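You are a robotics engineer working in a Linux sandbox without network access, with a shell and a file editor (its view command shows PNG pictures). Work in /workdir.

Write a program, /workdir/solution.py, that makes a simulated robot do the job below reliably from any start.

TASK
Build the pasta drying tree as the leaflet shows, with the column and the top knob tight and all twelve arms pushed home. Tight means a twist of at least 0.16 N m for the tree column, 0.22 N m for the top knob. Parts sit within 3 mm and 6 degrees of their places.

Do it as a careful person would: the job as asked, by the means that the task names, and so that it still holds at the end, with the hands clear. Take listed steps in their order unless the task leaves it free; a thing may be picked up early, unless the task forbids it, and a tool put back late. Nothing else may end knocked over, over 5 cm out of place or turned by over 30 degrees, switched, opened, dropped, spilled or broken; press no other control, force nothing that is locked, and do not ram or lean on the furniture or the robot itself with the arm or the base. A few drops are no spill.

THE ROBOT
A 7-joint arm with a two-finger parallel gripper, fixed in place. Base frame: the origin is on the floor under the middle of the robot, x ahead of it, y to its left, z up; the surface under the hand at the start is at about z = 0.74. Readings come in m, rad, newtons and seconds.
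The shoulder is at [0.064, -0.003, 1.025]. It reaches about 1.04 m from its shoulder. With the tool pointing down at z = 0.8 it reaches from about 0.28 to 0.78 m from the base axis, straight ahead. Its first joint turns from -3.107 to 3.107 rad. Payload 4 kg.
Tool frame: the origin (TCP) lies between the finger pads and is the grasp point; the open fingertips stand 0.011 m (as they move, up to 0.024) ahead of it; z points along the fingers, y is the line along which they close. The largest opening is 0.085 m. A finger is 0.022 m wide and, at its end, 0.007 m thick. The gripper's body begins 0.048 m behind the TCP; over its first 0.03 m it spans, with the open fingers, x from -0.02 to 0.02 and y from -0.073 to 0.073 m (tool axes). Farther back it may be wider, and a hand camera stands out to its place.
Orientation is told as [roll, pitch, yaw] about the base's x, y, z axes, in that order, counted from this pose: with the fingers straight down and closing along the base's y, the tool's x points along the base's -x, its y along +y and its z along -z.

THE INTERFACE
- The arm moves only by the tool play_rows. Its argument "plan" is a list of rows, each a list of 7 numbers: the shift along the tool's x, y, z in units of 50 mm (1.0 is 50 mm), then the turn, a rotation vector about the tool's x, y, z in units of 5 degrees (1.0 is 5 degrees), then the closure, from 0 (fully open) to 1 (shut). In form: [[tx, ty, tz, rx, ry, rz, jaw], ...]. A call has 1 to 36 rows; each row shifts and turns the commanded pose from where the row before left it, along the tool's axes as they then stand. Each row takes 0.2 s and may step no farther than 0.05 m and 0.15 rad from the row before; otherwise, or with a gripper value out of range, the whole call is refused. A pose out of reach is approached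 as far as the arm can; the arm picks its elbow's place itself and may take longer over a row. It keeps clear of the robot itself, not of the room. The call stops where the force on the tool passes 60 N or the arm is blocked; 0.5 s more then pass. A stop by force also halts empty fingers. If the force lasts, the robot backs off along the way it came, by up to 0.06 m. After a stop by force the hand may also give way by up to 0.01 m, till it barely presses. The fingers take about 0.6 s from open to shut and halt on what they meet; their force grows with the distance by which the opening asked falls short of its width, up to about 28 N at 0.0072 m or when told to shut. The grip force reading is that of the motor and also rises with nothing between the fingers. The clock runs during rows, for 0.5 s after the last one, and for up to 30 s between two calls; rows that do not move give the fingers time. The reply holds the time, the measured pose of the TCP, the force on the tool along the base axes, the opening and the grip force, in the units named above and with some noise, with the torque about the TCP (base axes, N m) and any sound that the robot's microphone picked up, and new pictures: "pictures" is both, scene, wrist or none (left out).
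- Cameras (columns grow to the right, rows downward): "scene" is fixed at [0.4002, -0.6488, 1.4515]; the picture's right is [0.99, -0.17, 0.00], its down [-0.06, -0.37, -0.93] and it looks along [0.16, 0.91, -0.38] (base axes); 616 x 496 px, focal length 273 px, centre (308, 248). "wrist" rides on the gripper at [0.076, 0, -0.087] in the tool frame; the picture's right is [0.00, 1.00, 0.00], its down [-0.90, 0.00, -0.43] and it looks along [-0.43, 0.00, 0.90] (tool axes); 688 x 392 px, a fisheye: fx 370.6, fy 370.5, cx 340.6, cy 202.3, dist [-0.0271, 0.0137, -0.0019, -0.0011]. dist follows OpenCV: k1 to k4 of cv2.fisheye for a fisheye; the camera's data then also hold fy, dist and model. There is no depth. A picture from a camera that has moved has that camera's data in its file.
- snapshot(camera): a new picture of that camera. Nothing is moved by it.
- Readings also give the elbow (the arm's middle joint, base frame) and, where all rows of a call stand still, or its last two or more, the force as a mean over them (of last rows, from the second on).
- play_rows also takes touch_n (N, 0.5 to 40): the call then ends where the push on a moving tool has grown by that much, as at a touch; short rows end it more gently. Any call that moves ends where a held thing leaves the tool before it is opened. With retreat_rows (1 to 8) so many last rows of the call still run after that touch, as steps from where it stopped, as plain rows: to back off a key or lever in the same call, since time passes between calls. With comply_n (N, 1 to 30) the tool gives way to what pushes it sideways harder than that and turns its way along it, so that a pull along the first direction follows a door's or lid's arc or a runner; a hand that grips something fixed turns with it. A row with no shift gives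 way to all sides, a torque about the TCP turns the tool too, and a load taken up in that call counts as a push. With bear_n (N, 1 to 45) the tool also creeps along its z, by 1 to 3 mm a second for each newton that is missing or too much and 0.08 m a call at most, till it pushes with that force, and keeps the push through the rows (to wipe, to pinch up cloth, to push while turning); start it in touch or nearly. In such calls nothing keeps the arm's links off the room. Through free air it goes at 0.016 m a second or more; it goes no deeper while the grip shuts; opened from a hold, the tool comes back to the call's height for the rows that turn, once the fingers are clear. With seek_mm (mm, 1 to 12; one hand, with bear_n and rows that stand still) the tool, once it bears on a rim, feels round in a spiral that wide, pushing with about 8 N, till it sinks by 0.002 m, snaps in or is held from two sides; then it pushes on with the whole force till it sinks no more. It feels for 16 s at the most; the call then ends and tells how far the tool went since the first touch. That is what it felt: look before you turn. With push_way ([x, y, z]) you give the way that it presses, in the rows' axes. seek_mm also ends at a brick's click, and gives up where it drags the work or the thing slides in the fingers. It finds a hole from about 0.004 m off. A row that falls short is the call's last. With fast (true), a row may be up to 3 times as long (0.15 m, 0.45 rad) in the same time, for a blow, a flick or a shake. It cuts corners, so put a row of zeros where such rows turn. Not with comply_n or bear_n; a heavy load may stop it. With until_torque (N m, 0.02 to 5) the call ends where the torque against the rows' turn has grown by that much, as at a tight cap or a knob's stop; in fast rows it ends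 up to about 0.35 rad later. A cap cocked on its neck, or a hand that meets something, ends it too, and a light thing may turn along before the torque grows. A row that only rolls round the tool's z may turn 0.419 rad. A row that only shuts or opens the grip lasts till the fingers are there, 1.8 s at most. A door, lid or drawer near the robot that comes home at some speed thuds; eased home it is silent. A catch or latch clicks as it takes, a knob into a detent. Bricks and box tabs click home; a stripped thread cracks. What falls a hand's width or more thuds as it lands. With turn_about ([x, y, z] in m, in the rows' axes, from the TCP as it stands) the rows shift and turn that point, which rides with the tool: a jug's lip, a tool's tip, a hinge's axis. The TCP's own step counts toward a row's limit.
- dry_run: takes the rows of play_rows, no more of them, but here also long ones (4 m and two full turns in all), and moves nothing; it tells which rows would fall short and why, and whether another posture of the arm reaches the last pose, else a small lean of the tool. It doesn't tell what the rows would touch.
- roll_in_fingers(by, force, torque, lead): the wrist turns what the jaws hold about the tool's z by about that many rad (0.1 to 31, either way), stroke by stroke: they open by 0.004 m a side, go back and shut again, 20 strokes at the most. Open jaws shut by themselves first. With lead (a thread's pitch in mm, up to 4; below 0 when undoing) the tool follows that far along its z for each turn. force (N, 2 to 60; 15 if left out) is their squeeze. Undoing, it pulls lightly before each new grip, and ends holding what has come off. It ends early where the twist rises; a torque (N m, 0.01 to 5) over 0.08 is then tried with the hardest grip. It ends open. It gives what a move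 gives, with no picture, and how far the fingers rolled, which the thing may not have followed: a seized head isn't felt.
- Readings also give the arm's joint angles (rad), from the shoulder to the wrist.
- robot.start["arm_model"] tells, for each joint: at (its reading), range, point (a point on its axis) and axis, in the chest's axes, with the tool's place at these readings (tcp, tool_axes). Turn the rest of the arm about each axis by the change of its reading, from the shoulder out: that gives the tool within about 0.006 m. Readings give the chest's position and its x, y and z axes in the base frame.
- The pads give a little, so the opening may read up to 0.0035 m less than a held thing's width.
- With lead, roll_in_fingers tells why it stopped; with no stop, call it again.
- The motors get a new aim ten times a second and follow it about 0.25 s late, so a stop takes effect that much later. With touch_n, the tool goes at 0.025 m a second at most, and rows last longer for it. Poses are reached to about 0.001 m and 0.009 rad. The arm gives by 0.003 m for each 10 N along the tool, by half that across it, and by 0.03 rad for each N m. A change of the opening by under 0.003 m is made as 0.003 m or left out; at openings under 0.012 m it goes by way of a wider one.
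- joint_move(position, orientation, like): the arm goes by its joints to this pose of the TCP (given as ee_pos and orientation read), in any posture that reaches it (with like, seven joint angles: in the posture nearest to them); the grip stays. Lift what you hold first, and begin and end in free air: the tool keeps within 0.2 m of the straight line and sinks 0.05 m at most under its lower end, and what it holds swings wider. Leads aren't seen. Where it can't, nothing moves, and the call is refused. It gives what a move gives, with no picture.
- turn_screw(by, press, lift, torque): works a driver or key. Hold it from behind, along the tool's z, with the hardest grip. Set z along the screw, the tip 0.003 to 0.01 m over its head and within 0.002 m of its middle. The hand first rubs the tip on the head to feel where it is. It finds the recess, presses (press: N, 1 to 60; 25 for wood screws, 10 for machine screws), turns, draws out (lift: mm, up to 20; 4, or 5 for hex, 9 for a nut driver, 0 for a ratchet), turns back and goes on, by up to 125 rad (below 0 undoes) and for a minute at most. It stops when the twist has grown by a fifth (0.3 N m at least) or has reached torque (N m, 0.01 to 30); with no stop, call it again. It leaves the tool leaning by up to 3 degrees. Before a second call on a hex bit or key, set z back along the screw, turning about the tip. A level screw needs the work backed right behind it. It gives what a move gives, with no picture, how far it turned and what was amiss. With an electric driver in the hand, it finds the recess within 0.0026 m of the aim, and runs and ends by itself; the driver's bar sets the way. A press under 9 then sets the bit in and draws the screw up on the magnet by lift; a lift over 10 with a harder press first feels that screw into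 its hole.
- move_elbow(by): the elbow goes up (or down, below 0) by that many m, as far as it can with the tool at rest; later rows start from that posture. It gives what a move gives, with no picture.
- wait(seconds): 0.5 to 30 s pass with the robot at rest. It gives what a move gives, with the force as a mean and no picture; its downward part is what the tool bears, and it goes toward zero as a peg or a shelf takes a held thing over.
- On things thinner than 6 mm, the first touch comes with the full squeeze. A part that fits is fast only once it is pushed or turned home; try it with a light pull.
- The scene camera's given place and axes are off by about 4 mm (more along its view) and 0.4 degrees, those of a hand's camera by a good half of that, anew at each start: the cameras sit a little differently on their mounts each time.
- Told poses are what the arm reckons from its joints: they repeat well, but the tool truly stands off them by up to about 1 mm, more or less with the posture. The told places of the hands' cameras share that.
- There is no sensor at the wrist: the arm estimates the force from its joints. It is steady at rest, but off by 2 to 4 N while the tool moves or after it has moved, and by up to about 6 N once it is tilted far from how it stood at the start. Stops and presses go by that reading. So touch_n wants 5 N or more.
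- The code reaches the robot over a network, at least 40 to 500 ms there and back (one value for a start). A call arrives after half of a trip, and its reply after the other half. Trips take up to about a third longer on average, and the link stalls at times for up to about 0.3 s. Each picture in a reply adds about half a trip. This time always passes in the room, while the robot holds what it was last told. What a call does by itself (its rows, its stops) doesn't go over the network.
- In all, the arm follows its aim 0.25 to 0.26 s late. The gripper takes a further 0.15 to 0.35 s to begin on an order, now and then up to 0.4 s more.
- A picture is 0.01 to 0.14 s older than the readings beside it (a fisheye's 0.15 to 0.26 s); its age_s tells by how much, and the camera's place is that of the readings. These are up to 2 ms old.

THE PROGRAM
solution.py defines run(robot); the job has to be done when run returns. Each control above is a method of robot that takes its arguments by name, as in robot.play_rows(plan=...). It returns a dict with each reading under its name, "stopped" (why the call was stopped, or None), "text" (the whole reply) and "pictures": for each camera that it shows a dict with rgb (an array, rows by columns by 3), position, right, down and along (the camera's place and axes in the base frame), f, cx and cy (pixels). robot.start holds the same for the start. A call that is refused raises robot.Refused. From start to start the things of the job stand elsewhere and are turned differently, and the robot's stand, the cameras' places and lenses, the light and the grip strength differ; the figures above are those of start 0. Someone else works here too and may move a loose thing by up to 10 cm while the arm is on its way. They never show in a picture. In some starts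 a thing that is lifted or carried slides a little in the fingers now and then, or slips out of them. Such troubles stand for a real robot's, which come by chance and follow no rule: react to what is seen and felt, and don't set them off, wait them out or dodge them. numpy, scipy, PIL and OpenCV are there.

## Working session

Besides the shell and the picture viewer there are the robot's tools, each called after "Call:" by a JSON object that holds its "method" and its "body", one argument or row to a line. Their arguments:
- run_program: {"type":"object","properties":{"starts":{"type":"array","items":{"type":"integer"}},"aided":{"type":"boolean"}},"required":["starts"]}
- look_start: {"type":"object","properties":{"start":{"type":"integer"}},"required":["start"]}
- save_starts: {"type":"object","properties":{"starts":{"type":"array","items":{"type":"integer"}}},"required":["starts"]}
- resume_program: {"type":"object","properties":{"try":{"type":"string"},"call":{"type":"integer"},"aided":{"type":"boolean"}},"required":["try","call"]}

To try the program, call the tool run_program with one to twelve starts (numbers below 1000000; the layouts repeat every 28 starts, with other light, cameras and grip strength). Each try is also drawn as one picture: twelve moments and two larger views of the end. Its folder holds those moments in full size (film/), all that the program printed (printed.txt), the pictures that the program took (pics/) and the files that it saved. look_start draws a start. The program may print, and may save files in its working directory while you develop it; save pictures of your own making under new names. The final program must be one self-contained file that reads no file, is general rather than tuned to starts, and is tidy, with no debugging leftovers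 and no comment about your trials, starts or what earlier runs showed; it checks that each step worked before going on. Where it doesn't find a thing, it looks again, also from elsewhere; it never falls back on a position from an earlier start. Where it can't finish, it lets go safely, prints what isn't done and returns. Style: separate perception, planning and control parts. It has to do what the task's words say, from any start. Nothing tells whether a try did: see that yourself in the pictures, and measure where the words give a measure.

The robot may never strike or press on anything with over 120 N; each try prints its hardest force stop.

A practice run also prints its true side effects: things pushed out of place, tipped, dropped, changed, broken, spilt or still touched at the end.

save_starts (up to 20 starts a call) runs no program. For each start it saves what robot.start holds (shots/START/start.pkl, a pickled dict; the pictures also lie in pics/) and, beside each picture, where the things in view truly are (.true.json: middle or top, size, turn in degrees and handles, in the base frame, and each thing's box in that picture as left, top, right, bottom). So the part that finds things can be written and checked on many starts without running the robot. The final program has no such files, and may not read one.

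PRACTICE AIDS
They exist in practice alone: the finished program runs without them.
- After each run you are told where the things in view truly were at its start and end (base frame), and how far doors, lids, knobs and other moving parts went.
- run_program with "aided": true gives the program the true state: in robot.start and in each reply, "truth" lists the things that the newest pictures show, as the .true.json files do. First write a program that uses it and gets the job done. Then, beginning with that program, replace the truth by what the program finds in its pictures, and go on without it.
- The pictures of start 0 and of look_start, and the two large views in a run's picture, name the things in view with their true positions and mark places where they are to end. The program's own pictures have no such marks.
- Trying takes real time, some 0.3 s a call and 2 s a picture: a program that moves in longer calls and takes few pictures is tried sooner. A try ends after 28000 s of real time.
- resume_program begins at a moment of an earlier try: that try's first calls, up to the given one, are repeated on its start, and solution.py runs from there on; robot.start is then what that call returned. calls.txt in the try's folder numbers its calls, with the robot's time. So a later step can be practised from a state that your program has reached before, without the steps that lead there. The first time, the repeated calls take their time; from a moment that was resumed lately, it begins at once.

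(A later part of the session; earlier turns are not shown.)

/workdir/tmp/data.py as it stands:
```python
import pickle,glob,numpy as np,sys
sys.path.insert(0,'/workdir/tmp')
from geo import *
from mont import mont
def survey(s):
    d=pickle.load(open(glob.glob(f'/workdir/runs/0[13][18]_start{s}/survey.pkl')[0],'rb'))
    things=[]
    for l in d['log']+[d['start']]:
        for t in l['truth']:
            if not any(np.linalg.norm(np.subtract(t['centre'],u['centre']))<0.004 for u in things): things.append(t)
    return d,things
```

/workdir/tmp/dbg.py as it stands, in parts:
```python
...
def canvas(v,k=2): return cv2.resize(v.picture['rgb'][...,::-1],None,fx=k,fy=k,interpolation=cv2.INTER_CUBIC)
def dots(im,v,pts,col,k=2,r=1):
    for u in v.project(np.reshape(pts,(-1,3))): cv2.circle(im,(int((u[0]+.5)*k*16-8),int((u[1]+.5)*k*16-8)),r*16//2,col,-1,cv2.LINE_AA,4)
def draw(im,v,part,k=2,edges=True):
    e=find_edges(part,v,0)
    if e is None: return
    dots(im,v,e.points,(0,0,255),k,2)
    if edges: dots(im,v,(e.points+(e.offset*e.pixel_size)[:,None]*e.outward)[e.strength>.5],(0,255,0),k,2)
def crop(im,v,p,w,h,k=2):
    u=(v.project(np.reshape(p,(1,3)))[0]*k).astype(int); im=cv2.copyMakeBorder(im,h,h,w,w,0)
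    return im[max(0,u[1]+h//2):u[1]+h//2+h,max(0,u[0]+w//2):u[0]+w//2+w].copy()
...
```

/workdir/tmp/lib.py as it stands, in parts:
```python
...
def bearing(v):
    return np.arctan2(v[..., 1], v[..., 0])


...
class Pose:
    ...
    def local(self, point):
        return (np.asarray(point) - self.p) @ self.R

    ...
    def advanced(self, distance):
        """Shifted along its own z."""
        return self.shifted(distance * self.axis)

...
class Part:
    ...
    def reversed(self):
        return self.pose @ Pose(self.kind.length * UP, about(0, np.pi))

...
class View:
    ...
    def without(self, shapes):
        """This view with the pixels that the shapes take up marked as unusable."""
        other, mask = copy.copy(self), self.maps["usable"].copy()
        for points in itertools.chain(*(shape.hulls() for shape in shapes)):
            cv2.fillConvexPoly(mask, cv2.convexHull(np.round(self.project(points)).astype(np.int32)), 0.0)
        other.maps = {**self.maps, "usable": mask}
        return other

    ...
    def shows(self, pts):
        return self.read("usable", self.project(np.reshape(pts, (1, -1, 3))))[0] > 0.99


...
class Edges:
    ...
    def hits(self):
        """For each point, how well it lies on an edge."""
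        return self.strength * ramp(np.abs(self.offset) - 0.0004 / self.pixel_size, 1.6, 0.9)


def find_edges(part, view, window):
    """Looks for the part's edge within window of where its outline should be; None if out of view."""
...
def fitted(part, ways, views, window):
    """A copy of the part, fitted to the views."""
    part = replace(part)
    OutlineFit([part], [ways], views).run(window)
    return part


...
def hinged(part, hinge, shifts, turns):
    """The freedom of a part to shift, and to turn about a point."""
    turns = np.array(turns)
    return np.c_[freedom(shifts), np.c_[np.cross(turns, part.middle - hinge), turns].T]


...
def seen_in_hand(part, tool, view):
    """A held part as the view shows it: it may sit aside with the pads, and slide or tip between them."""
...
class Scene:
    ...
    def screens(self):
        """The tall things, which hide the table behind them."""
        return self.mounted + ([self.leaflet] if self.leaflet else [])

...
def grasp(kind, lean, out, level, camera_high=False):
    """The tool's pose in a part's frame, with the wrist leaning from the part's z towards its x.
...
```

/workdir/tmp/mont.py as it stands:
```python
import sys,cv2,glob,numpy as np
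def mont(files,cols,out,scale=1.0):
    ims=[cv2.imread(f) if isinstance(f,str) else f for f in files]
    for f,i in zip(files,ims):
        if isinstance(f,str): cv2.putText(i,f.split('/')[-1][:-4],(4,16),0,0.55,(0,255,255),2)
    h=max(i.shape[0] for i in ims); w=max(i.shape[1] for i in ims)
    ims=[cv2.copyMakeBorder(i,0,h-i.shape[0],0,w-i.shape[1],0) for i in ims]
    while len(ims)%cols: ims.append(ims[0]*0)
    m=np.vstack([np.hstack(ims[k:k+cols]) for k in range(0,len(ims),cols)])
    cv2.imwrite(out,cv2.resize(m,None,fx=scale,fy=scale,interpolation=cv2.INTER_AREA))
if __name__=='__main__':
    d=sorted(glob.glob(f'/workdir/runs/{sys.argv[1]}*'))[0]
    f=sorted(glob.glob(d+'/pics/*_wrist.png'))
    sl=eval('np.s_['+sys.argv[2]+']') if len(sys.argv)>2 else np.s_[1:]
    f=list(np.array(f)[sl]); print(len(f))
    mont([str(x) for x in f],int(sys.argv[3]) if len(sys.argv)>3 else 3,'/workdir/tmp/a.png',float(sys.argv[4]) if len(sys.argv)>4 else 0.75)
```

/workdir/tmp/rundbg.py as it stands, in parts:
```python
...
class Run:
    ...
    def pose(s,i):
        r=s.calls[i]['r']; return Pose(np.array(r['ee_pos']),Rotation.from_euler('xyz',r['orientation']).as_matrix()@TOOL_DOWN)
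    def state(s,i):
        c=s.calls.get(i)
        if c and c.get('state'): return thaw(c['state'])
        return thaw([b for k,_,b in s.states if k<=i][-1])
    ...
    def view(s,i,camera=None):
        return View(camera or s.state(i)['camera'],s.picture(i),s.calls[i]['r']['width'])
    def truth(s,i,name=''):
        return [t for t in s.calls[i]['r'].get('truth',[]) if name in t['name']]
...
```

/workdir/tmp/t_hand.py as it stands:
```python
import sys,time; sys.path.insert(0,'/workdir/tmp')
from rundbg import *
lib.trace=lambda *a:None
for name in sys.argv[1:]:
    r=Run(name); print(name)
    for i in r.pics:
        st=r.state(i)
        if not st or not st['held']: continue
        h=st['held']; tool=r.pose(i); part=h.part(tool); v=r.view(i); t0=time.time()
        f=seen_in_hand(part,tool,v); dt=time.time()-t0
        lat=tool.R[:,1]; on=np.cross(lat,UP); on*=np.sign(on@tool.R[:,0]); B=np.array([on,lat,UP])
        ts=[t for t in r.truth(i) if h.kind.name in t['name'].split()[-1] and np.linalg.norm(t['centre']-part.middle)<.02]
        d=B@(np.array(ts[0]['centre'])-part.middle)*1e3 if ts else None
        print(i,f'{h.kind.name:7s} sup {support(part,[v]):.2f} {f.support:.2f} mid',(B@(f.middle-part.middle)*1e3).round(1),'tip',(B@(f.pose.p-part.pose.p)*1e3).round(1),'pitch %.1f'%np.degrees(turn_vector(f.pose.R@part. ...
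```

```bash
cd /workdir && python3 tmp/t_hand.py 042_start5 2>&1 | cut -c1-200; cat tmp/dbg.py
```

```text
042_start5
37 column  sup 0.45 0.87 mid [-1.3 -0.   1.6] tip [-0.8 -0.   1.6] pitch 0.2 true None 0.02s
76 hub     sup 0.32 0.95 mid [-0.4 -0.   0.7] tip [-0.1 -0.   0.7] pitch 1.1 true (array([-2.4,  0.1,  0.9]), 0) 0.01s
97 spacer  sup 0.27 0.90 mid [-0.2  0.1  1.1] tip [-0.2  0.1  1.1] pitch -0.1 true (array([-0.9,  0.9,  0.8]), 1) 0.01s
115 hub     sup 0.18 1.00 mid [-1.4 -0.1 -0.2] tip [-1.4 -0.1 -0.2] pitch -0.0 true (array([-0.6,  0.1, -0.3]), 0) 0.01s
117 hub     sup 0.60 1.00 mid [ 0.1  1.4 -0.3] tip [ 0.1  1.4 -0.3] pitch -0.0 true (array([ 0.6,  0. , -0.8]), 83) 0.01s
119 hub     sup 0.58 0.98 mid [-0.1  1.3  0.1] tip [-0.1  1.3  0.1] pitch -0.0 true (array([ 1.3,  0.2, -0.9]), 74) 0.01s
135 spacer  sup 0.09 0.70 mid [-0.4 -0.3  1.2] tip [-0.4 -0.3  1.2] pitch -0.1 true (array([-1.2,  0.2,  0.4]), 0) 0.01s
150 hub     sup 0.08 0.42 mid [-0.8  0.6  3.3] tip [-1.   0.6  3.3] pitch -0.9 true (array([-2.1, -0.1,  0.3]), 0) 0.01s
166 spacer  sup 0.79 0.74 mid [-0.1  0.2  0.4] tip [-0.1  0.2  0.4] pitch 0.0 true (array([0.9, 0.4, 0.2]), 0) 0.01s
191 knob    sup 0.63 0.71 mid [-0.5  0.6  0.4] tip [-0.5  0.6  0.4] pitch 0.0 true None 0.02s
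193 knob    sup 0.75 0.81 mid [-0.6  0.3  0.8] tip [-0.6  0.3  0.8] pitch -0.1 true None 0.02s
195 knob    sup 0.68 0.83 mid [-0.1  1.1  0.3] tip [-0.1  1.1  0.4] pitch -0.1 true None 0.02s
244 arm     sup 0.26 1.00 mid [0.1 0.9 0.1] tip [0.1 0.9 0.3] pitch -0.2 true (array([1.8, 0.8, 0.1]), 135) 0.02s
267 arm     sup 0.25 0.93 mid [ 0.1  0.7 -0.3] tip [ 0.   0.3 -0.5] pitch 0.2 true None 0.02s
289 arm     sup 0.25 0.89 mid [-1.2  0.3  1.5] tip [-0.7  0.2  3. ] pitch -1.1 true (array([1.5, 0.2, 3.2]), 19) 0.02s
308 arm     sup 0.25 0.57 mid [ 0.4  0.5 -0.4] tip [-1.2  0.9 -5.3] pitch 3.7 true (array([0.8, 0.6, 2.9]), 20) 0.36s
354 arm     sup 0.25 0.52 mid [ 1.5  0.2 -1.5] tip [ -1.2   0.8 -10.8] pitch 7.0 true (array([ 0. , -0. , -0.1]), 77) 0.36s
356 arm     sup 0.25 0.94 mid [-1.8  1.1  0.4] tip [-4.1  0.7  9.4] pitch -6.7 true (array([-0.2, -1. ,  0.7]), 76) 0.03s
358 arm     sup 0.25 0.70 mid [-1.7  1.3  0.5] tip [-4.1  0.8  9.8] pitch -6.9 true (array([-0.5, -0.8,  0.3]), 76) 0.36s
360 arm     sup 0.23 0.97 mid [-1.5  1.1  0.6] tip [-4.   0.5 10.1] pitch -7.1 true (array([-0.3, -0.9,  0.5]), 76) 0.03s
362 arm     sup 0.27 1.00 mid [-1.1  0.6  0.5] tip [-3.6 -0.1  9.9] pitch -6.9 true (array([-0.1, -0.8,  0.7]), 76) 0.04s
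364 arm     sup 0.28 0.76 mid [7.5 0.7 2.2] tip [ 4.2  0.5 17.1] pitch -10.9 true (array([-0.7, -1.1,  0.8]), 76) 0.34s
366 arm     sup 0.25 0.95 mid [-1.3  0.4  0.5] tip [-3.7 -0.1  9.7] pitch -6.8 true (array([-0.7, -0.7,  0.8]), 76) 0.04s
368 arm     sup 0.25 0.99 mid [-1.2  0.2  0.4] tip [-3.6 -0.4  9.7] pitch -6.9 true (array([-0.4, -0.5,  0.6]), 76) 0.04s
370 arm     sup 0.25 0.56 mid [-1.2  0.1  0.6] tip [-3.7 -0.5  9.8] pitch -6.9 true (array([-0.5, -0.8,  1.1]), 76) 0.36s
372 arm     sup 0.35 0.95 mid [-0.8  1.   1.4] tip [ 2.8  0.6 10.1] pitch -6.7 true (array([-0.6, -0.8,  1.7]), 77) 0.03s
374 arm     sup 0.30 0.96 mid [-0.9  1.1  1.5] tip [ 2.8  0.6 10.4] pitch -6.9 true (array([-0.6,  0. ,  1.3]), 77) 0.04s
390 arm     sup 0.25 0.25 mid [ 0.4 -0.5 -0.1] tip [ 0.5 -0.3  0. ] pitch -0.1 true (array([-0.1, -0. ,  0.2]), 100) 0.37s
406 arm     sup 0.98 1.00 mid [ 0.1  0.5 -0. ] tip [0.1 0.4 0.3] pitch -0.2 true (array([-1.1, -0.7, -0. ]), 10) 0.02s
429 arm     sup 0.73 0.74 mid [ 0.4 -0.1 -0.1] tip [ 0.4  0.1 -0.2] pitch 0.1 true (array([-0.3,  0.4,  0.2]), 75) 0.02s
431 arm     sup 0.97 0.98 mid [0.  0.2 0.2] tip [0.1 0.2 0.3] pitch -0.1 true (array([0.2, 1. , 0.1]), 76) 0.02s
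433 arm     sup 0.67 0.95 mid [-0.7  0.4  0.5] tip [-0.9  0.4  0.3] pitch 0.2 true (array([-0.7,  0.5, -0.1]), 77) 0.02s
452 arm     sup 0.54 0.95 mid [-0.5  0.5  1.2] tip [-0.3  0.5  2.4] pitch -0.8 true None 0.02s
454 arm     sup 0.61 0.90 mid [ 0.6 -0.5  0.4] tip [ 0.5 -0.5  0.2] pitch 0.1 true None 0.02s
456 arm     sup 0.79 0.90 mid [ 0.5 -0.3  0.4] tip [ 0.5 -0.3  0.3] pitch 0.1 true None 0.02s
479 arm     sup 0.27 0.87 mid [-0.2  1.3  1.2] tip [0.3 1.1 2.8] pitch -1.2 true None 0.02s
481 arm     sup 0.92 0.95 mid [ 0.5 -0.2  0.6] tip [ 0.4 -0.2  0.2] pitch 0.3 true None 0.02s
483 arm     sup 0.91 0.95 mid [ 0.7 -0.   0.4] tip [ 0.7 -0.1  0.3] pitch 0.1 true None 0.02s
508 arm     sup 0.61 0.90 mid [-0.1  0.7  0.9] tip [0.  0.8 1.3] pitch -0.3 true (array([ 0.8, -0.9,  2.3]), 22) 0.02s
510 arm     sup 0.96 0.96 mid [ 0.5 -0.1  0.3] tip [ 0.4 -0.1 -0. ] pitch 0.2 true (array([ 0.7, -0.9,  1.4]), 21) 0.02s
512 arm     sup 0.31 0.93 mid [0.5 0.9 0.4] tip [0.4 0.8 0.3] pitch 0.1 true (array([ 1.7, -0.4,  0.6]), 28) 0.02s
534 arm     sup 0.10 0.89 mid [1.2 1.7 0.8] tip [1.9 1.6 2.7] pitch -1.4 true (array([ 4. , -0. ,  2.6]), 19) 0.02s
598 arm     sup 0.48 0.93 mid [-0.6  1.   1.4] tip [-0.4  1.3  3.1] pitch -1.3 true (array([ 1.9, -0.4,  3.1]), 8) 0.02s
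621 arm     sup 0.85 0.87 mid [-0.5 -0.1  0.1] tip [-0.5 -0.1  0.2] pitch -0.1 true (array([-1.2, -0.3,  0.2]), 17) 0.02s
623 arm     sup 0.46 0.59 mid [ 1.3  0.5 -0.8] tip [-0.5  1.1 -4.8] pitch 3.1 true (array([-0.8,  0.4, -0.1]), 30) 0.37s
625 arm     sup 0.42 0.87 mid [-0.7  0.1  0.4] tip [-0.8  0.   0.1] pitch 0.2 true (array([-1. ,  1.1, -0.1]), 23) 0.02s
653 arm     sup 0.70 0.73 mid [-0.2  0.2  0.1] tip [-0.2  0.5  0.1] pitch -0.0 true (array([-0.1,  1. , -0.6]), 78) 0.02s
655 arm     sup 0.88 0.88 mid [ 0.1 -0.4 -0. ] tip [ 0.1 -0.4 -0.2] pitch 0.1 true (array([ 0.9, -0.1,  0. ]), 79) 0.02s
657 arm     sup 0.88 0.88 mid [-0. -0.  0.] tip [-0.1  0.  -0.2] pitch 0.1 true (array([0.7, 0.6, 0. ]), 79) 0.02s
import sys; sys.path.insert(0,'/workdir/tmp')
import data, geo
from mont import mont
from lib import *
import lib
np.set_printoptions(precision=4,suppress=True,linewidth=200)
def canvas(v,k=2): return cv2.resize(v.picture['rgb'][...,::-1],None,fx=k,fy=k,interpolation=cv2.INTER_CUBIC)
def dots(im,v,pts,col,k=2,r=1):
    for u in v.project(np.reshape(pts,(-1,3))): cv2.circle(im,(int((u[0]+.5)*k*16-8),int((u[1]+.5)*k*16-8)),r*16//2,col,-1,cv2.LINE_AA,4)
def draw(im,v,part,k=2,edges=True):
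    e=find_edges(part,v,0)
    if e is None: return
    dots(im,v,e.points,(0,0,255),k,2)
    if edges: dots(im,v,(e.points+(e.offset*e.pixel_size)[:,None]*e.outward)[e.strength>.5],(0,255,0),k,2)
def crop(im,v,p,w,h,k=2):
    u=(v.project(np.reshape(p,(1,3)))[0]*k).astype(int); im=cv2.copyMakeBorder(im,h,h,w,w,0)
    return im[max(0,u[1]+h//2):u[1]+h//2+h,max(0,u[0]+w//2):u[0]+w//2+w].copy()
def svs(s):
    d,th=data.survey(s); cam=HandCamera(); cam.learn_tint([l['pic'] for l in d['log']])
    return [View(cam,l['pic'],0.085) for l in d['log']],th,d
import pickle
KINDS={k.name:k for k in (BASE,COLUMN,HUB,SPACER,KNOB,ARM)}
def scene(s):
    sc,parts=pickle.load(open(f'/workdir/tmp/scene{s}.pkl','rb'))
    for p in parts: p.kind=KINDS[p.kind.name]
    sc.base=[p for p in parts if p.kind is BASE][0]
    sc.loose=[p for p in parts if p.kind is not BASE and (p.kind is not SPACER or p.support>0.6)]
    return sc,Kinematics(data.survey(s)[0]['start'])
def tree(sc):
    ax=sc.base.pose.p
    sc.mounted=[Part(COLUMN,upright(at_height(ax,TABLE_Z+BASE_HEIGHT)))]
    for l in range(3):
        sc.mounted+=[Part(HUB,upright(at_height(ax,hub_foot(l)))),Part(SPACER,upright(at_height(ax,hub_foot(l)+HUB.length)))]
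    sc.mounted+=[Part(KNOB,upright(at_height(ax,hub_foot(3))))]
    sc.loose=sc.of_kind(ARM)
import glob
def cal(s):
    d=pickle.load(open(sorted(glob.glob(f'/workdir/runs/0[34][90]_start{s}/survey.pkl'))[-1],'rb'))
    cam=HandCamera(); cam.learn_tint([l['pic'] for l in d['log'] if l['tag']=='sweep'])
    things=[]
    for l in d['log']+[d['start']]:
        for t in l['truth']:
            if not any(np.linalg.norm(np.subtract(t['centre'],u['centre']))<0.004 for u in things): things.append(t)
    vs=[View(cam,l['pic'],l['opening']) for l in d['log']]
    for v,l in zip(vs,d['log']): v.tag=l['tag']
    return cam,vs,things,d
```

```bash
cd /workdir && cat > tmp/t_a.py <<'E'
import sys; sys.path.insert(0,'/workdir/tmp')
from rundbg import *
lib.trace=lambda *a:None
r=Run(sys.argv[1]); ims=[]
for i in map(int,sys.argv[2:]):
    st=r.state(i); v=r.view(i); im=canvas(v,1)
    if st['held']:
        part=st['held'].part(r.pose(i)); draw(im,v,part,1,False)
    cv2.putText(im,str(i),(5,20),0,.7,(0,255,255),2); ims.append(im)
while len(ims)%2: ims.append(ims[0]*0)
cv2.imwrite('tmp/a.png',np.vstack([np.hstack(ims[i:i+2]) for i in range(0,len(ims),2)]))
E
python3 tmp/t_a.py 042_start5 308 354 390 623 534 452; cat tmp/mont.py
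```

```text
import sys,cv2,glob,numpy as np
def mont(files,cols,out,scale=1.0):
    ims=[cv2.imread(f) if isinstance(f,str) else f for f in files]
    for f,i in zip(files,ims):
        if isinstance(f,str): cv2.putText(i,f.split('/')[-1][:-4],(4,16),0,0.55,(0,255,255),2)
    h=max(i.shape[0] for i in ims); w=max(i.shape[1] for i in ims)
    ims=[cv2.copyMakeBorder(i,0,h-i.shape[0],0,w-i.shape[1],0) for i in ims]
    while len(ims)%cols: ims.append(ims[0]*0)
    m=np.vstack([np.hstack(ims[k:k+cols]) for k in range(0,len(ims),cols)])
    cv2.imwrite(out,cv2.resize(m,None,fx=scale,fy=scale,interpolation=cv2.INTER_AREA))
if __name__=='__main__':
    d=sorted(glob.glob(f'/workdir/runs/{sys.argv[1]}*'))[0]
    f=sorted(glob.glob(d+'/pics/*_wrist.png'))
    sl=eval('np.s_['+sys.argv[2]+']') if len(sys.argv)>2 else np.s_[1:]
    f=list(np.array(f)[sl]); print(len(f))
    mont([str(x) for x in f],int(sys.argv[3]) if len(sys.argv)>3 else 3,'/workdir/tmp/a.png',float(sys.argv[4]) if len(sys.argv)>4 else 0.75)
```

View /workdir/tmp/a.png

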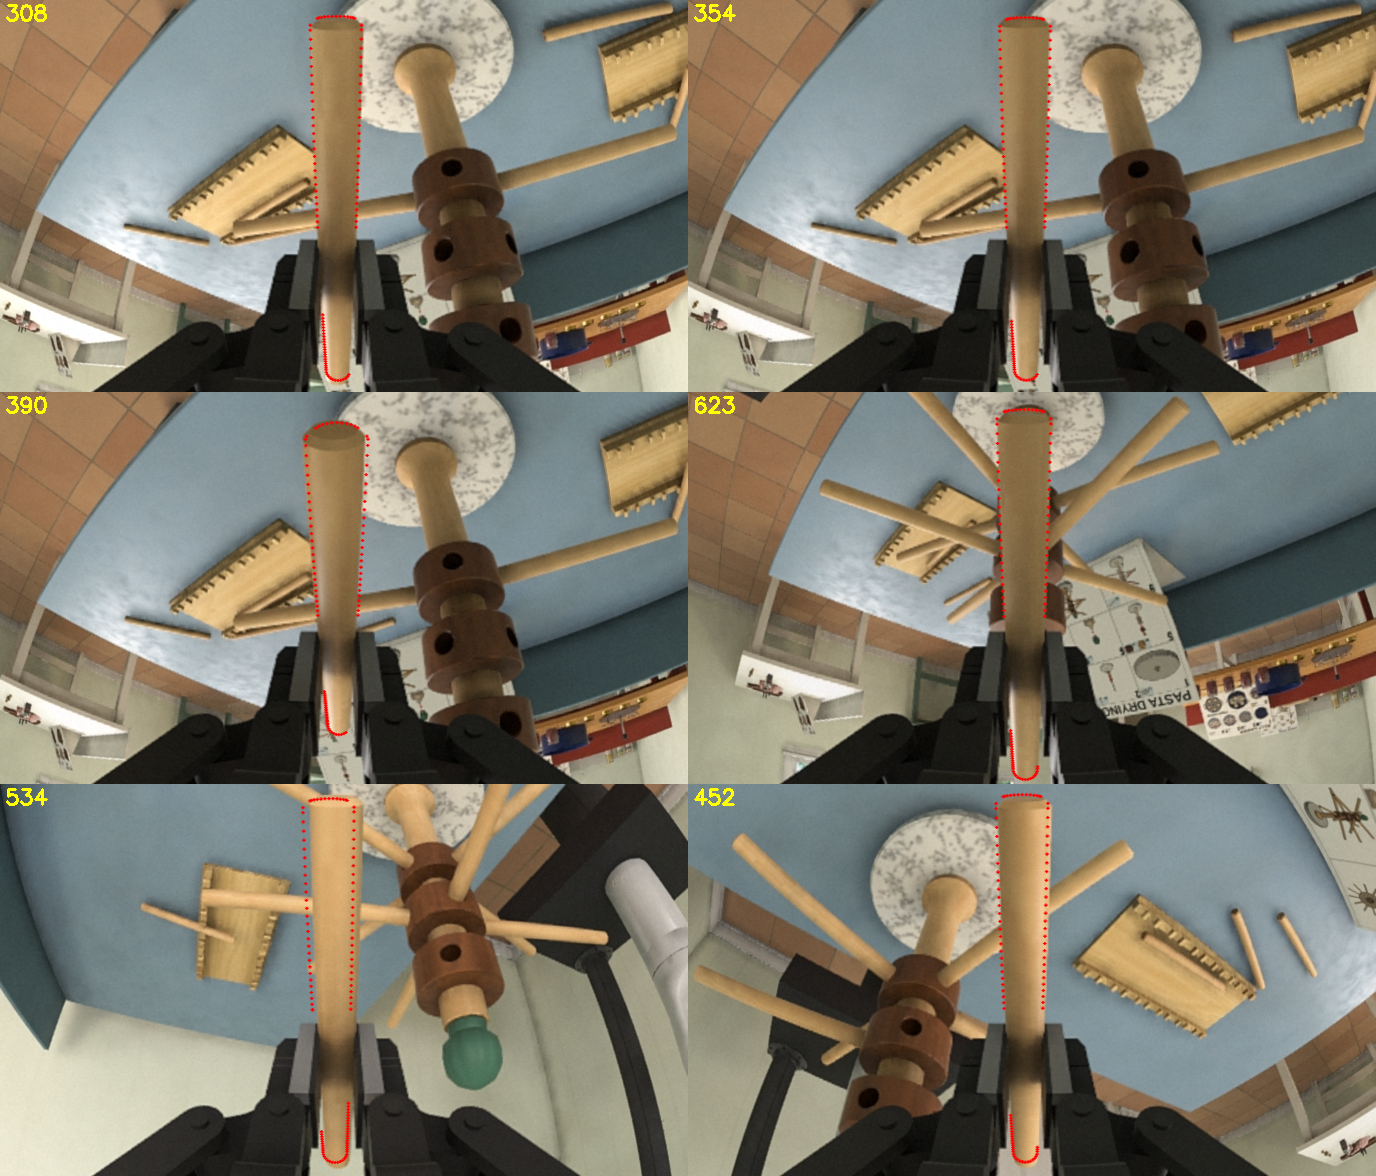

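```bash
cd /workdir && cat > tmp/t_b.py <<'E'
import sys; sys.path.insert(0,'/workdir/tmp')
from rundbg import *
lib.trace=lambda *a:None
r=Run(sys.argv[1]); ims=[]
for i in map(int,sys.argv[2:]):
    st=r.state(i); v=r.view(i); k=4; im=canvas(v,k)
    part=st['held'].part(r.pose(i)); 
    f=fitted(part,hinged(part,r.pose(i).advanced(.018).p,[0.001*r.pose(i).R[:,1],0.002*part.pose.axis],[0.02*r.pose(i).R[:,1]]),[v],0.005)
    draw(im,v,f,k,True)
    e=find_edges(f,v,0); z=f.pose.local(e.points)[:,2]; s=np.digitize(z,(0.002,0.03,0.13,0.158))
    print(i,[(j,(s==j).sum(),round(e.hits[s==j].mean(),2),round(e.strength[s==j].mean(),2),round(e.offset[s==j].mean(),2)) for j in np.unique(s)])
    a=crop(im,v,part.pose.advanced(0.012).p,260,380,k); b=crop(im,v,part.reversed().advanced(0.003).p,260,200,k)
    ims.append(np.vstack([b,a]))
cv2.imwrite('tmp/a.png',np.hstack(ims))
E
python3 tmp/t_b.py 042_start5 308 354 390 623 534
```

```text
308 [(np.int64(0), np.int64(12), np.float64(0.38), np.float32(1.0), np.float64(1.52)), (np.int64(1), np.int64(12), np.float64(0.0), np.float32(1.0), np.float64(-2.9)), (np.int64(2), np.int64(38), np.float64(0.56), np.float32(0.81), np.float64(-0.38)), (np.int64(3), np.int64(24), np.float64(1.0), np.float32(1.0), np.float64(0.8)), (np.int64(4), np.int64(15), np.float64(1.0), np.float32(1.0), np.float64(0.38))]
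354 [(np.int64(0), np.int64(12), np.float64(0.75), np.float32(1.0), np.float64(-0.89)), (np.int64(1), np.int64(12), np.float64(0.07), np.float32(0.9), np.float64(-2.99)), (np.int64(2), np.int64(35), np.float64(0.69), np.float32(0.73), np.float64(-0.34)), (np.int64(3), np.int64(24), np.float64(1.0), np.float32(1.0), np.float64(-0.03)), (np.int64(4), np.int64(15), np.float64(1.0), np.float32(1.0), np.float64(-0.09))]
390 [(np.int64(0), np.int64(11), np.float64(0.62), np.float32(0.62), np.float64(-0.37)), (np.int64(1), np.int64(12), np.float64(0.0), np.float32(0.0), np.float64(-1.33)), (np.int64(2), np.int64(29), np.float64(0.74), np.float32(0.74), np.float64(0.16)), (np.int64(3), np.int64(24), np.float64(0.98), np.float32(0.98), np.float64(0.03)), (np.int64(4), np.int64(15), np.float64(1.0), np.float32(1.0), np.float64(0.03))]
623 [(np.int64(0), np.int64(13), np.float64(0.79), np.float32(1.0), np.float64(-0.38)), (np.int64(1), np.int64(14), np.float64(0.21), np.float32(1.0), np.float64(-2.67)), (np.int64(2), np.int64(32), np.float64(0.82), np.float32(0.88), np.float64(0.02)), (np.int64(3), np.int64(24), np.float64(0.98), np.float32(0.98), np.float64(0.64)), (np.int64(4), np.int64(15), np.float64(0.76), np.float32(0.95), np.float64(-0.69))]
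534 [(np.int64(0), np.int64(12), np.float64(0.33), np.float32(1.0), np.float64(2.45)), (np.int64(1), np.int64(12), np.float64(1.0), np.float32(1.0), np.float64(1.03)), (np.int64(2), np.int64(40), np.float64(0.8), np.float32(0.8), np.float64(0.93)), (np.int64(3), np.int64(24), np.float64(0.94), np.float32(0.94), np.float64(1.29)), (np.int64(4), np.int64(15), np.float64(0.82), np.float32(0.89), np.float64(1.1))]
```

View /workdir/tmp/a.png

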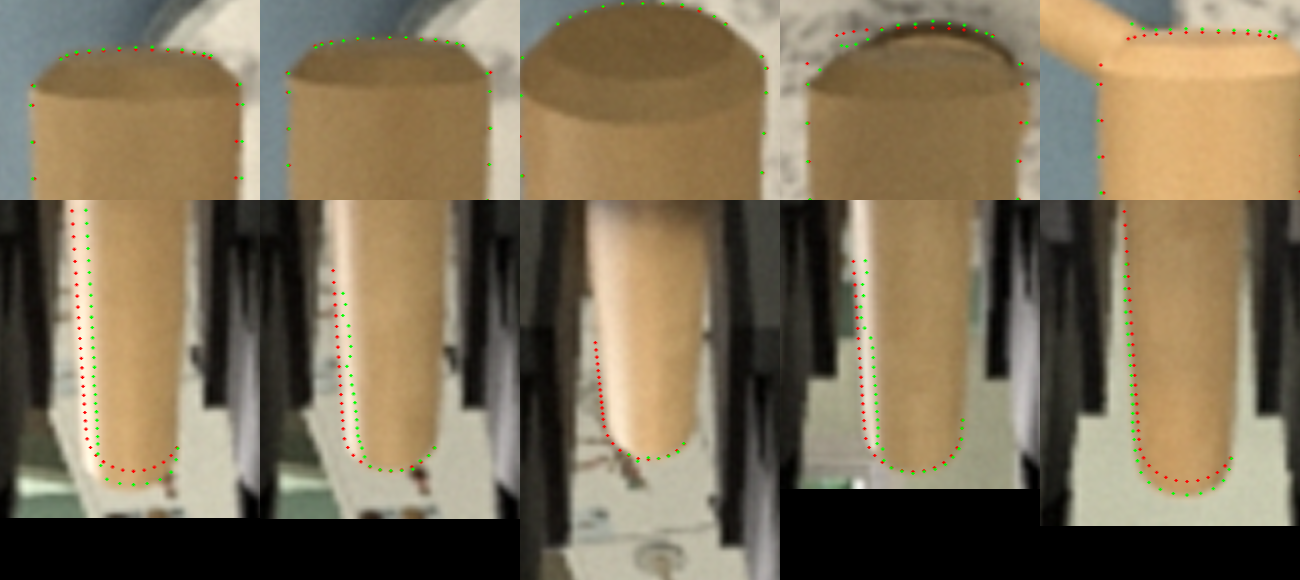

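```bash
cd /workdir && cat > tmp/t_c.py <<'E'
import sys; sys.path.insert(0,'/workdir/tmp')
from rundbg import *
lib.trace=lambda *a:None
r=Run(sys.argv[1]); p=np.array(eval(sys.argv[2])); lo,hi=int(sys.argv[3]),int(sys.argv[4]); ims=[]
st=r.state(hi); sc=st['scene']; print('table',sc.table.pose.p,sc.table.half,np.degrees(bearing(sc.table.pose.R[:,0])),'local',sc.table.pose.local(p), 'leaflet',sc.leaflet.pose.p,np.degrees(bearing(sc.leaflet.pose.R[:,0])))
print('racks',[(k.pose.p,np.degrees(bearing(k.pose.R[:,0])),k.pose.local(p)) for k in sc.racks])
for i in r.pics:
    if lo<=i<=hi:
        v=r.view(i)
        if v.shows(p)[0]:
            im=canvas(v,2); dots(im,v,p,(0,0,255),2,4); c=crop(im,v,p,440,340,2); cv2.putText(c,f'{i} {int(v.without(sc.screens()).shows(p)[0])}',(5,20),0,.7,(0,255,255),2); ims.append(c)
mont(ims[:9],3,'tmp/a.png')
E
python3 tmp/t_c.py 042_start4 "[0.796,-0.198,0.746]" 624 686
```

```text
table [0.6722 0.0251 0.74  ] [0.348 0.699 0.   ] -0.17033803597820832 local [ 0.1245 -0.2227  0.006 ] leaflet [ 0.856  -0.2384  0.8819] -0.17033803597820835
racks [(array([0.7271, 0.3489, 0.74  ]), np.float64(103.3296619640218), array([-0.5481,  0.0591,  0.006 ])), (array([ 0.6411, -0.3228,  0.74  ]), np.float64(109.3296619640218), array([ 0.0665, -0.1874,  0.006 ]))]
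```

View /workdir/tmp/a.png

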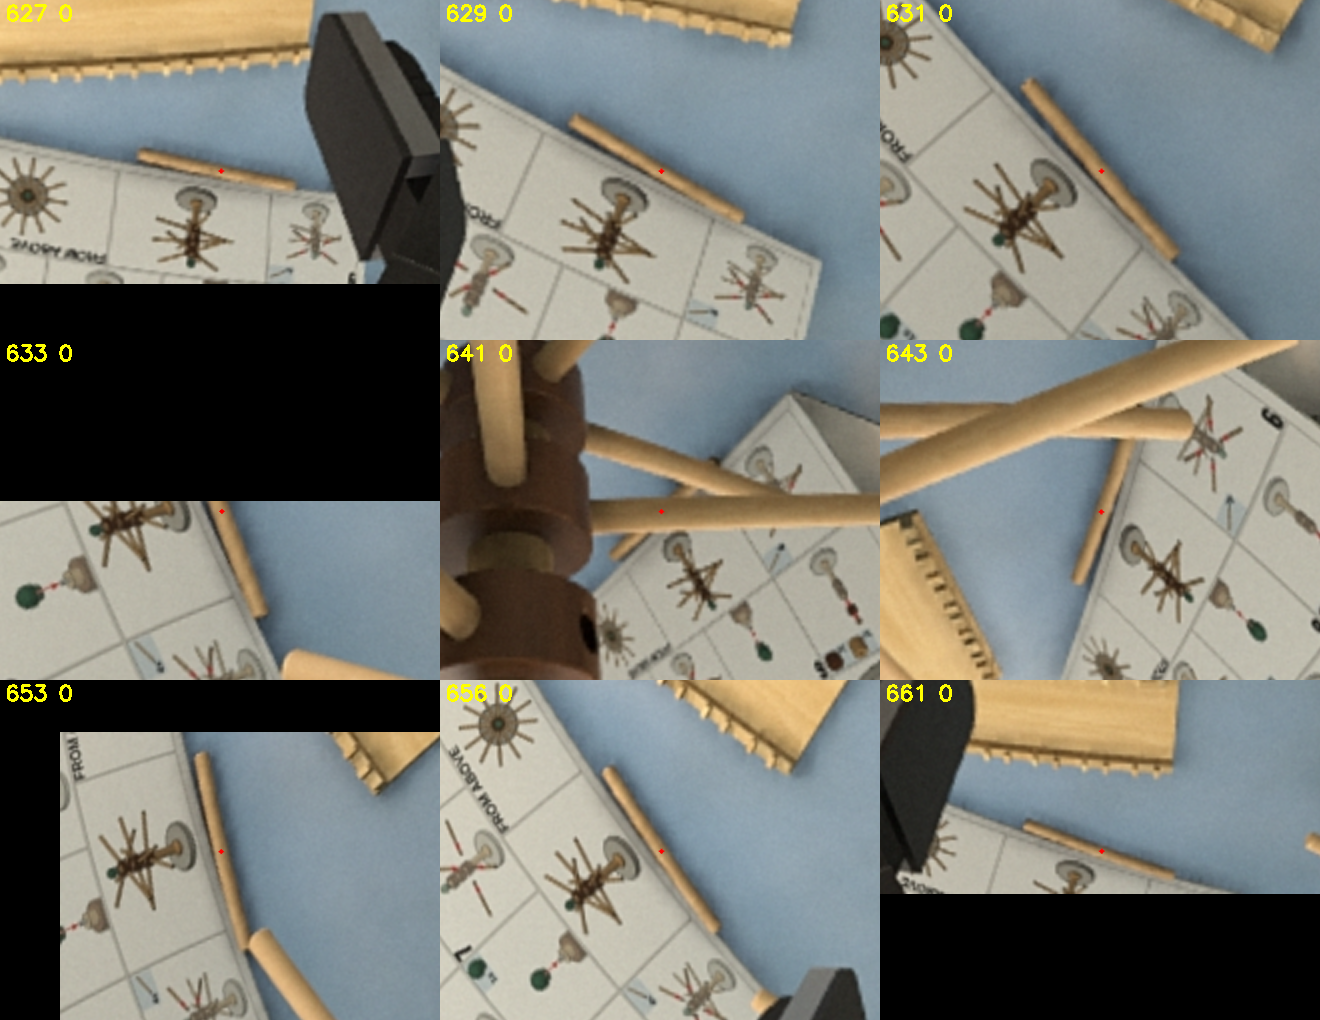

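```bash
cd /workdir && python3 tmp/t_c.py 042_start5 "[0.538,-0.21,0.752]" 667 735; grep -n "left the tool\|thud" runs/0[34]*/trace.txt runs/0[34]*/printed.txt 2>/dev/null| cut -c1-200; cat > tmp/t_d.py <<'E'
import sys; sys.path.insert(0,'/workdir/tmp')
from rundbg import *
r=Run('042_start4')
for i in list(range(137,142))+list(range(619,626)):
    c=r.calls[i]; print(i,c['n'],c['rows'],c['k'],c['r']['time'],c['r']['ee_pos'],c['r']['orientation'],c['r']['width'],c['r']['stopped'])
r=Run('042_start5')
last=None
for i in r.pics:
    for t in r.truth(i):
        if np.linalg.norm(np.array(t['centre'])-[0.538,-0.21,0.752])<0.06:
            key=(t['name'],tuple(np.round(t['centre'],3)))
            if key!=last and 'rack' not in t['name']: print(i,t['name'],t['centre'],t.get('turn'),t.get('yaw'),t.get('tilt')); last=key
E
python3 tmp/t_d.py | cut -c1-220 | head -60
```

```text
table [0.6295 0.0723 0.74  ] [0.354 0.705 0.   ] 0.333372704060744 local [-0.0931 -0.2818  0.012 ] leaflet [ 0.8135 -0.1811  0.8819] 3.3333727040607446
racks [(array([0.5737, 0.372 , 0.74  ]), np.float64(93.33337270406075), array([-0.579 ,  0.0695,  0.012 ])), (array([ 0.5082, -0.2254,  0.74  ]), np.float64(94.83337270406075), array([ 0.0128, -0.031 ,  0.012 ]))]
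runs/041_start2/trace.txt:31:[97 369s]    ! play_rows stopped in row 6: the held thing left the tool
runs/041_start2/trace.txt:32:[97 369s] TROUBLE a straight move was stopped: stopped in row 6: the held thing left the tool; the commanded pose is now the measured one
runs/041_start2/trace.txt:239:[634 1680s]    ! play_rows heard: thud
runs/041_start2/trace.txt:259:[681 1765s]    ! play_rows heard: thud
runs/041_start2/trace.txt:266:[697 1795s]    ! play_rows heard: thud | stopped in row 5: the held thing left the tool
runs/041_start2/trace.txt:268:[698 1797s]    ! play_rows heard: thud
runs/042_start4/trace.txt:77:[140 502s c42]    ! play_rows stopped in row 6: the held thing left the tool
runs/042_start4/trace.txt:426:[623 1597s c87]    ! play_rows heard: thud | stopped in row 12: the held thing left the tool
runs/041_start2/printed.txt:1:Trouble while fitting the bottom hub: a straight move was stopped: stopped in row 6: the held thing left the tool; the commanded pose is now the measured one.
137 play_rows 4 {} 496.1 [0.5055, 0.4113, 0.7906] [-0.002, -0.653, 1.836] 0.078 None
138 play_rows 8 {'touch_n': 9} 498.4 [0.5009, 0.4283, 0.7669] [-0.002, -0.653, 1.836] 0.078 None
139 play_rows 1 {} 500.2 [0.5008, 0.4282, 0.7669] [-0.002, -0.653, 1.836] 0.0557 None
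140 play_rows 6 {} 502.0 [0.5008, 0.4287, 0.8272] [0.002, -0.647, 1.832] 0.0152 stopped in row 6: the held thing left the tool; the commanded pose is now the measured one
141 play_rows 12 {} 505.1 [0.2729, 0.3612, 1.0971] [-0.002, -0.001, 2.789] 0.0849 None
619 play_rows 4 {} 1587.5 [0.6045, -0.4861, 0.7921] [0.004, 0.599, 3.068] 0.0255 None
620 play_rows 7 {'touch_n': 9} 1589.6 [0.6209, -0.4866, 0.7678] [0.004, 0.599, 3.068] 0.0255 None
621 play_rows 1 {} 1591.1 [0.6207, -0.4867, 0.768] [0.004, 0.599, 3.068] 0.012 None
622 play_rows 7 {} 1593.2 [0.6204, -0.4859, 0.8285] [0.004, 0.599, 3.068] 0.012 None
623 play_rows 23 {} 1596.7 [0.7371, -0.1797, 1.0041] [0.042, 0.412, -2.372] 0.0 stopped in row 12: the held thing left the tool; the commanded pose is now the measured one
624 play_rows 33 {} 1604.0 [0.2949, -0.5376, 1.1206] [0.0, 0.0, -0.012] 0.0849 None
625 play_rows 1 {'pictures': 'wrist'} 1604.9 [0.2951, -0.5376, 1.1204] [0.0, 0.0, -0.01] 0.0849 None
3 drying arm [0.538, -0.21, 0.752] None -83.0 75
```

View /workdir/tmp/a.png

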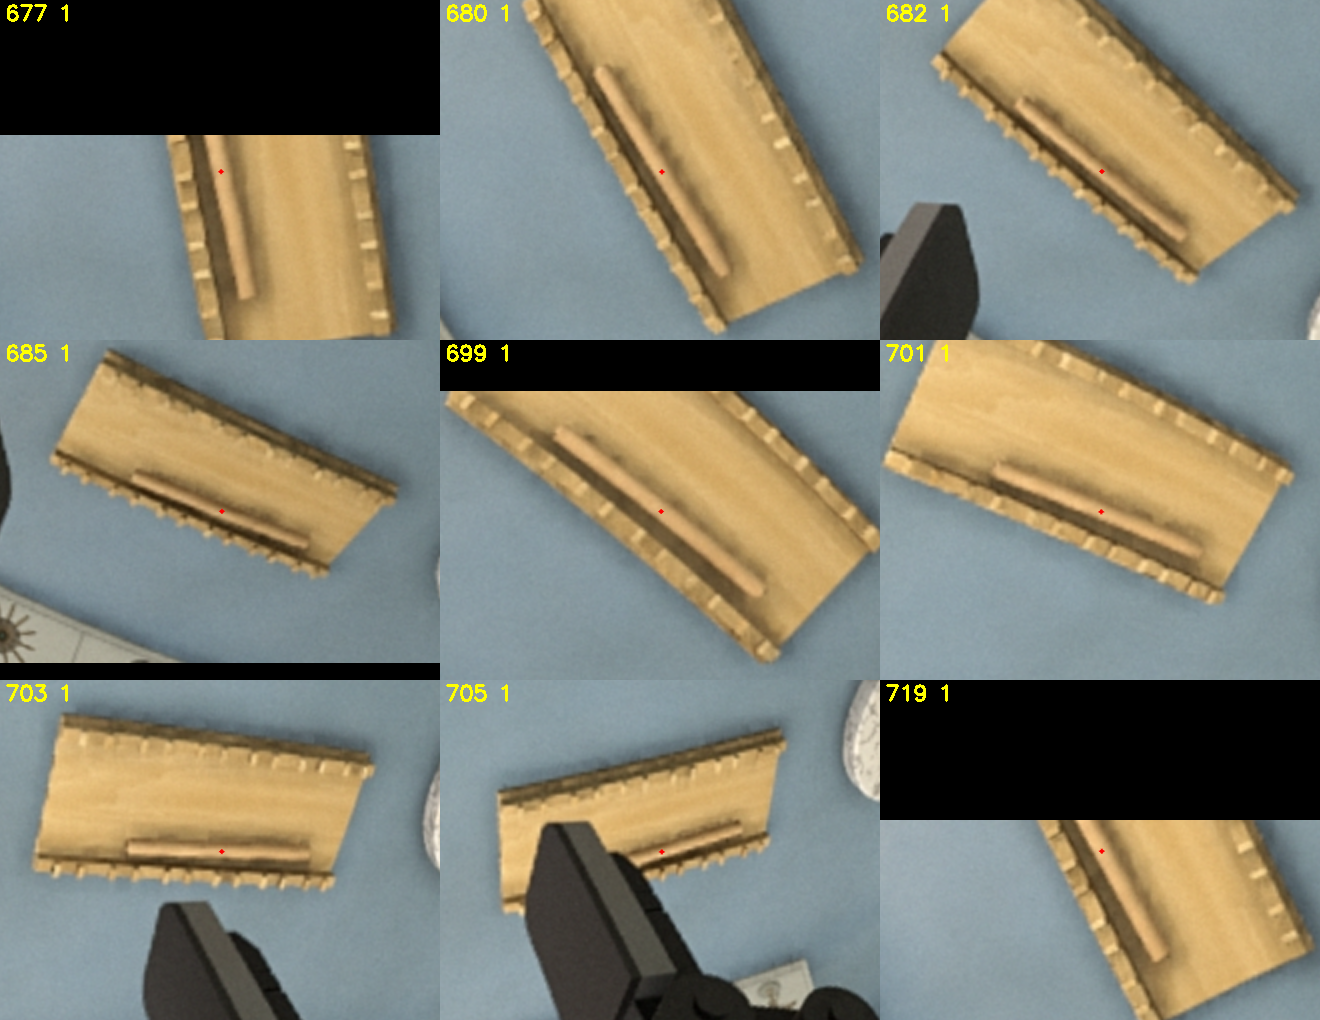

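```bash
cd /workdir && cat > tmp/t_e.py <<'E'
import sys; sys.path.insert(0,'/workdir/tmp')
from rundbg import *
lib.trace=lambda *a:None
ims=[]
for name,i in (('042_start4',170),('042_start5',150),('042_start5',135),('042_start5',115)):
    r=Run(name); st=r.state(i); v=r.view(i); k=2; im=canvas(v,k); tool=r.pose(i)
    part=st['held'].part(tool); f=seen_in_hand(part,tool,v)
    e=find_edges(part,v,0); dots(im,v,e.points,(255,0,0),k,2); draw(im,v,f,k)
    t=[t for t in r.truth(i) if 'hub' in t['name'] and np.linalg.norm(t['centre']-part.middle)<.02]
    print(i,part.middle,f.middle,t[:1],st['held'].grasp.p, r.calls[i]['r']['width'])
    ims.append(crop(im,v,part.middle,640,480,k))
mont(ims,2,'tmp/a.png')
E
python3 tmp/t_e.py; grep -A28 "^\[170 " runs/042_start4/trace.txt | cut -c1-120; cat tmp/t_scene.py
```

```text
170 [0.5773 0.0476 1.084 ] [0.5771 0.0484 1.0818] [{'name': 'arm hub', 'centre': [0.578, 0.044, 1.08], 'size': [0.056, 0.056, 0.028], 'yaw': 50.0, 'tilt': 2, 'foot_top_z': [1.065, 1.095]}] [ 0.0055 -0.0043  0.027 ] 0.0557
150 [0.4455 0.0654 1.0827] [0.4465 0.0653 1.086 ] [{'name': 'arm hub', 'centre': [0.447, 0.064, 1.083], 'size': [0.056, 0.056, 0.028], 'yaw': 60.0, 'tilt': 0, 'foot_top_z': [1.069, 1.097]}] [ 0.0066 -0.0012  0.0264] 0.057
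135 [0.4462 0.065  1.0796] [0.4461 0.0645 1.0808] [] [0.0096 0.     0.0297] 0.0273
115 [0.446  0.0646 1.0833] [0.4457 0.0632 1.0831] [{'name': 'arm hub', 'centre': [0.446, 0.064, 1.083], 'size': [0.056, 0.056, 0.028], 'yaw': 31.0, 'tilt': 0, 'foot_top_z': [1.069, 1.097]}] [ 0.0064 -0.0055  0.0263] 0.056
[170 571s c57] held hub 0.17 0.60 foot [ 1.9 -0.   1.3] tip -0.47 55.70
[170 571s c57]    sighted rod 0.87 [-0.   0.7  0.9]
[172 574s c57] peck [0. 0. 0.] 2.32 [-0.6  0.2  1.2]
[175 578s c57] peck [ 0.4 -1.8  0. ] 2.25 [0.7 1.2 0.1]
[178 581s c57] peck [-0.4  1.8  0. ] 2.03 [0.7 0.5 0.7]
[181 585s c57] peck [-1.8 -0.4  0. ] 2.02 [ 1.2 -0.5  1.2]
[184 589s c57] peck [1.8 0.4 0. ] 2.02 [ 0.  -0.8  0.1]
[187 592s c57] peck [-1.4 -2.1 -0. ] 2.05 [-0.3 -0.1  0.8]
[190 596s c57] peck [ 2.1 -1.4  0. ] 2.02 [ 0.  -0.2  1.9]
[193 600s c57] peck [-2.1  1.4  0. ] 1.95 [-1.  -0.3  0.5]
[196 603s c57] peck [1.4 2.1 0. ] 1.82 [-0.5  0.4  2.4]
[199 607s c57] peck [ 0.8 -3.5  0. ] 1.82 [-0.9  0.8  1.6]
[202 611s c57] peck [-0.8  3.5  0. ] -15.08 [ 0.9 -1.8  0.1]
[203 615s c57] rest 2.10 [-0.3  1.2 -1. ]
[207 620s c57]    sighted hub 0.76 [ 0.   1.3 -0.3]
[207 620s c57]    sighted tree 0.87 [ 0.1  1.1 -0.6]
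[207 620s c57]    yaw -2.52 0.47 47.91
[207 620s c57] STEP fitting the top spacer
[207 620s c57] pick spacer 1.52 lean 0.65 [ 9.   0.  29.7]
[209 626s c58]    sighted spacer 1.00 [-0.2  1.2 -0.6]
[209 626s c58] refit spacer 0.89 [-0.1878  0.0428  0.    ] [ 0.4682 -0.511   0.75  ]
[215 641s c59] held spacer 1.00 1.00 foot [-0.1 -0.2 -0.1] tip -0.01 27.60
[215 641s c59]    sighted rod 0.64 [ 0.3 -0.  -0.5]
[217 644s c59] peck [0. 0. 0.] -15.24 [0.  0.5 0.7]
[218 646s c59] rest -0.13 [ 0.3 -1.2  1.1]
[222 652s c59]    sighted spacer 0.80 [ 0.   1.  -0.4]
[222 652s c59]    sighted tree 0.84 [-0.   1.5 -1. ]
[222 652s c59] STEP staggering the hubs
[226 657s c59]    sighted tree 0.86 [ 0.1  1.2 -0.3]
[226 657s c59]    sighted tree 0.84 [-0.5  1.5 -0.4]
import sys,time,types; sys.path.insert(0,'/workdir/tmp')
from dbg import *
import pickle
SH=np.array([0.06,0,1.025])
def pic(views,sc,parts,th=()):
    area=Box(sc.table.pose,sc.table.half+0.02); top=TopView(views,area,0.002)
    for v in views:
        for i,n in enumerate('rgb'): v.maps[n]=v.rgb[...,i].copy()
    im=np.dstack([top.layer(n,0.75,0.15) for n in 'bgr']).astype(np.uint8).copy()
    def px(p): return tuple(np.round((area.pose.local(p)[:2]+area.half[:2])/0.002).astype(int))
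    def box(b,col,c):
        q=[px(b.pose.world(np.array(k)*b.half)) for k in c]; cv2.polylines(im,[np.array(q)],True,col,1)
    flat=[(1,1,0),(1,-1,0),(-1,-1,0),(-1,1,0)]
    box(sc.table,(0,0,255),flat)
    for r in sc.racks: box(r,(0,0,255),flat)
    if sc.leaflet: box(sc.leaflet,(0,0,255),[(0,1,1),(0,1,-1),(0,-1,-1),(0,-1,1)])
    for p in parts:
        if p.kind is ARM: cv2.line(im,px(p.pose.p),px(p.reversed().p),(200,0,200),1)
        else: cv2.circle(im,px(p.pose.p),int(p.kind.radius/0.002)+3,dict(base=(0,0,0),hub=(0,255,255),spacer=(255,0,0),knob=(0,255,0),column=(0,0,255))[p.kind.name],2)
    return np.ascontiguousarray(im[::-1])
def load(s):
    if glob.glob(f'/workdir/runs/0[34][90]_start{s}/survey.pkl'):
        cam,vs,th,d=cal(s); vs=[v for v in vs if v.tag=='sweep']
    else: vs,th,d=svs(s)
    return vs,th
def prepared(s):
    vs,th=load(s)
    tb=find_table(vs,SH); lf=find_leaflet(vs,tb); sc=Scene(SH,tb,lf,find_racks([v.without([lf]) for v in vs],tb))
    f=Finder(vs,sc); parts=f.standing(BASE)[:1]+f.standing(HUB)[:3]
    OutlineFit(parts,[sliding(0.01)]*len(parts),vs,True).run(0.008)
    return vs,th,sc
if __name__=='__main__':
  ims=[]
  for s in eval(sys.argv[1]):
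    t0=time.time(); vs,th,sc=prepared(s)
    t1=time.time(); f=Finder(vs,sc); parts=[]; txt=''
    for k in (BASE,COLUMN,HUB,SPACER,KNOB,ARM):
        ps=f.arms() if k is ARM else f.standing(k); parts+=ps
        txt+=f" {k.name[0]}{len(ps)}:"+','.join(f'{p.support*100:.0f}' for p in (ps if k is not ARM else ps[9:]))
    err=[]
    for t in th:
        c=[p for p in parts if p.kind.name==t['name'].split()[-1]]
        e=min([p.middle-t['centre'] for p in c],key=np.linalg.norm,default=np.ones(3))
        if np.linalg.norm(e)>0.008: txt+=f"\n     MISS {t['name']} {t['centre']} {np.round(e*1e3)}"
        else: err.append(e)
    print(s,f"{t1-t0:.0f}s {time.time()-t1:.0f}s",'racks',len(sc.racks),len(th),np.round(np.std(err,0)*1e3,1),txt)
    ims.append(pic(vs,sc,parts))
    pickle.dump((sc,parts),open(f'/workdir/tmp/scene{s}.pkl','wb'))
  mont(ims,7,'/workdir/tmp/a.png',0.75 if len(ims)>5 else 1)
```

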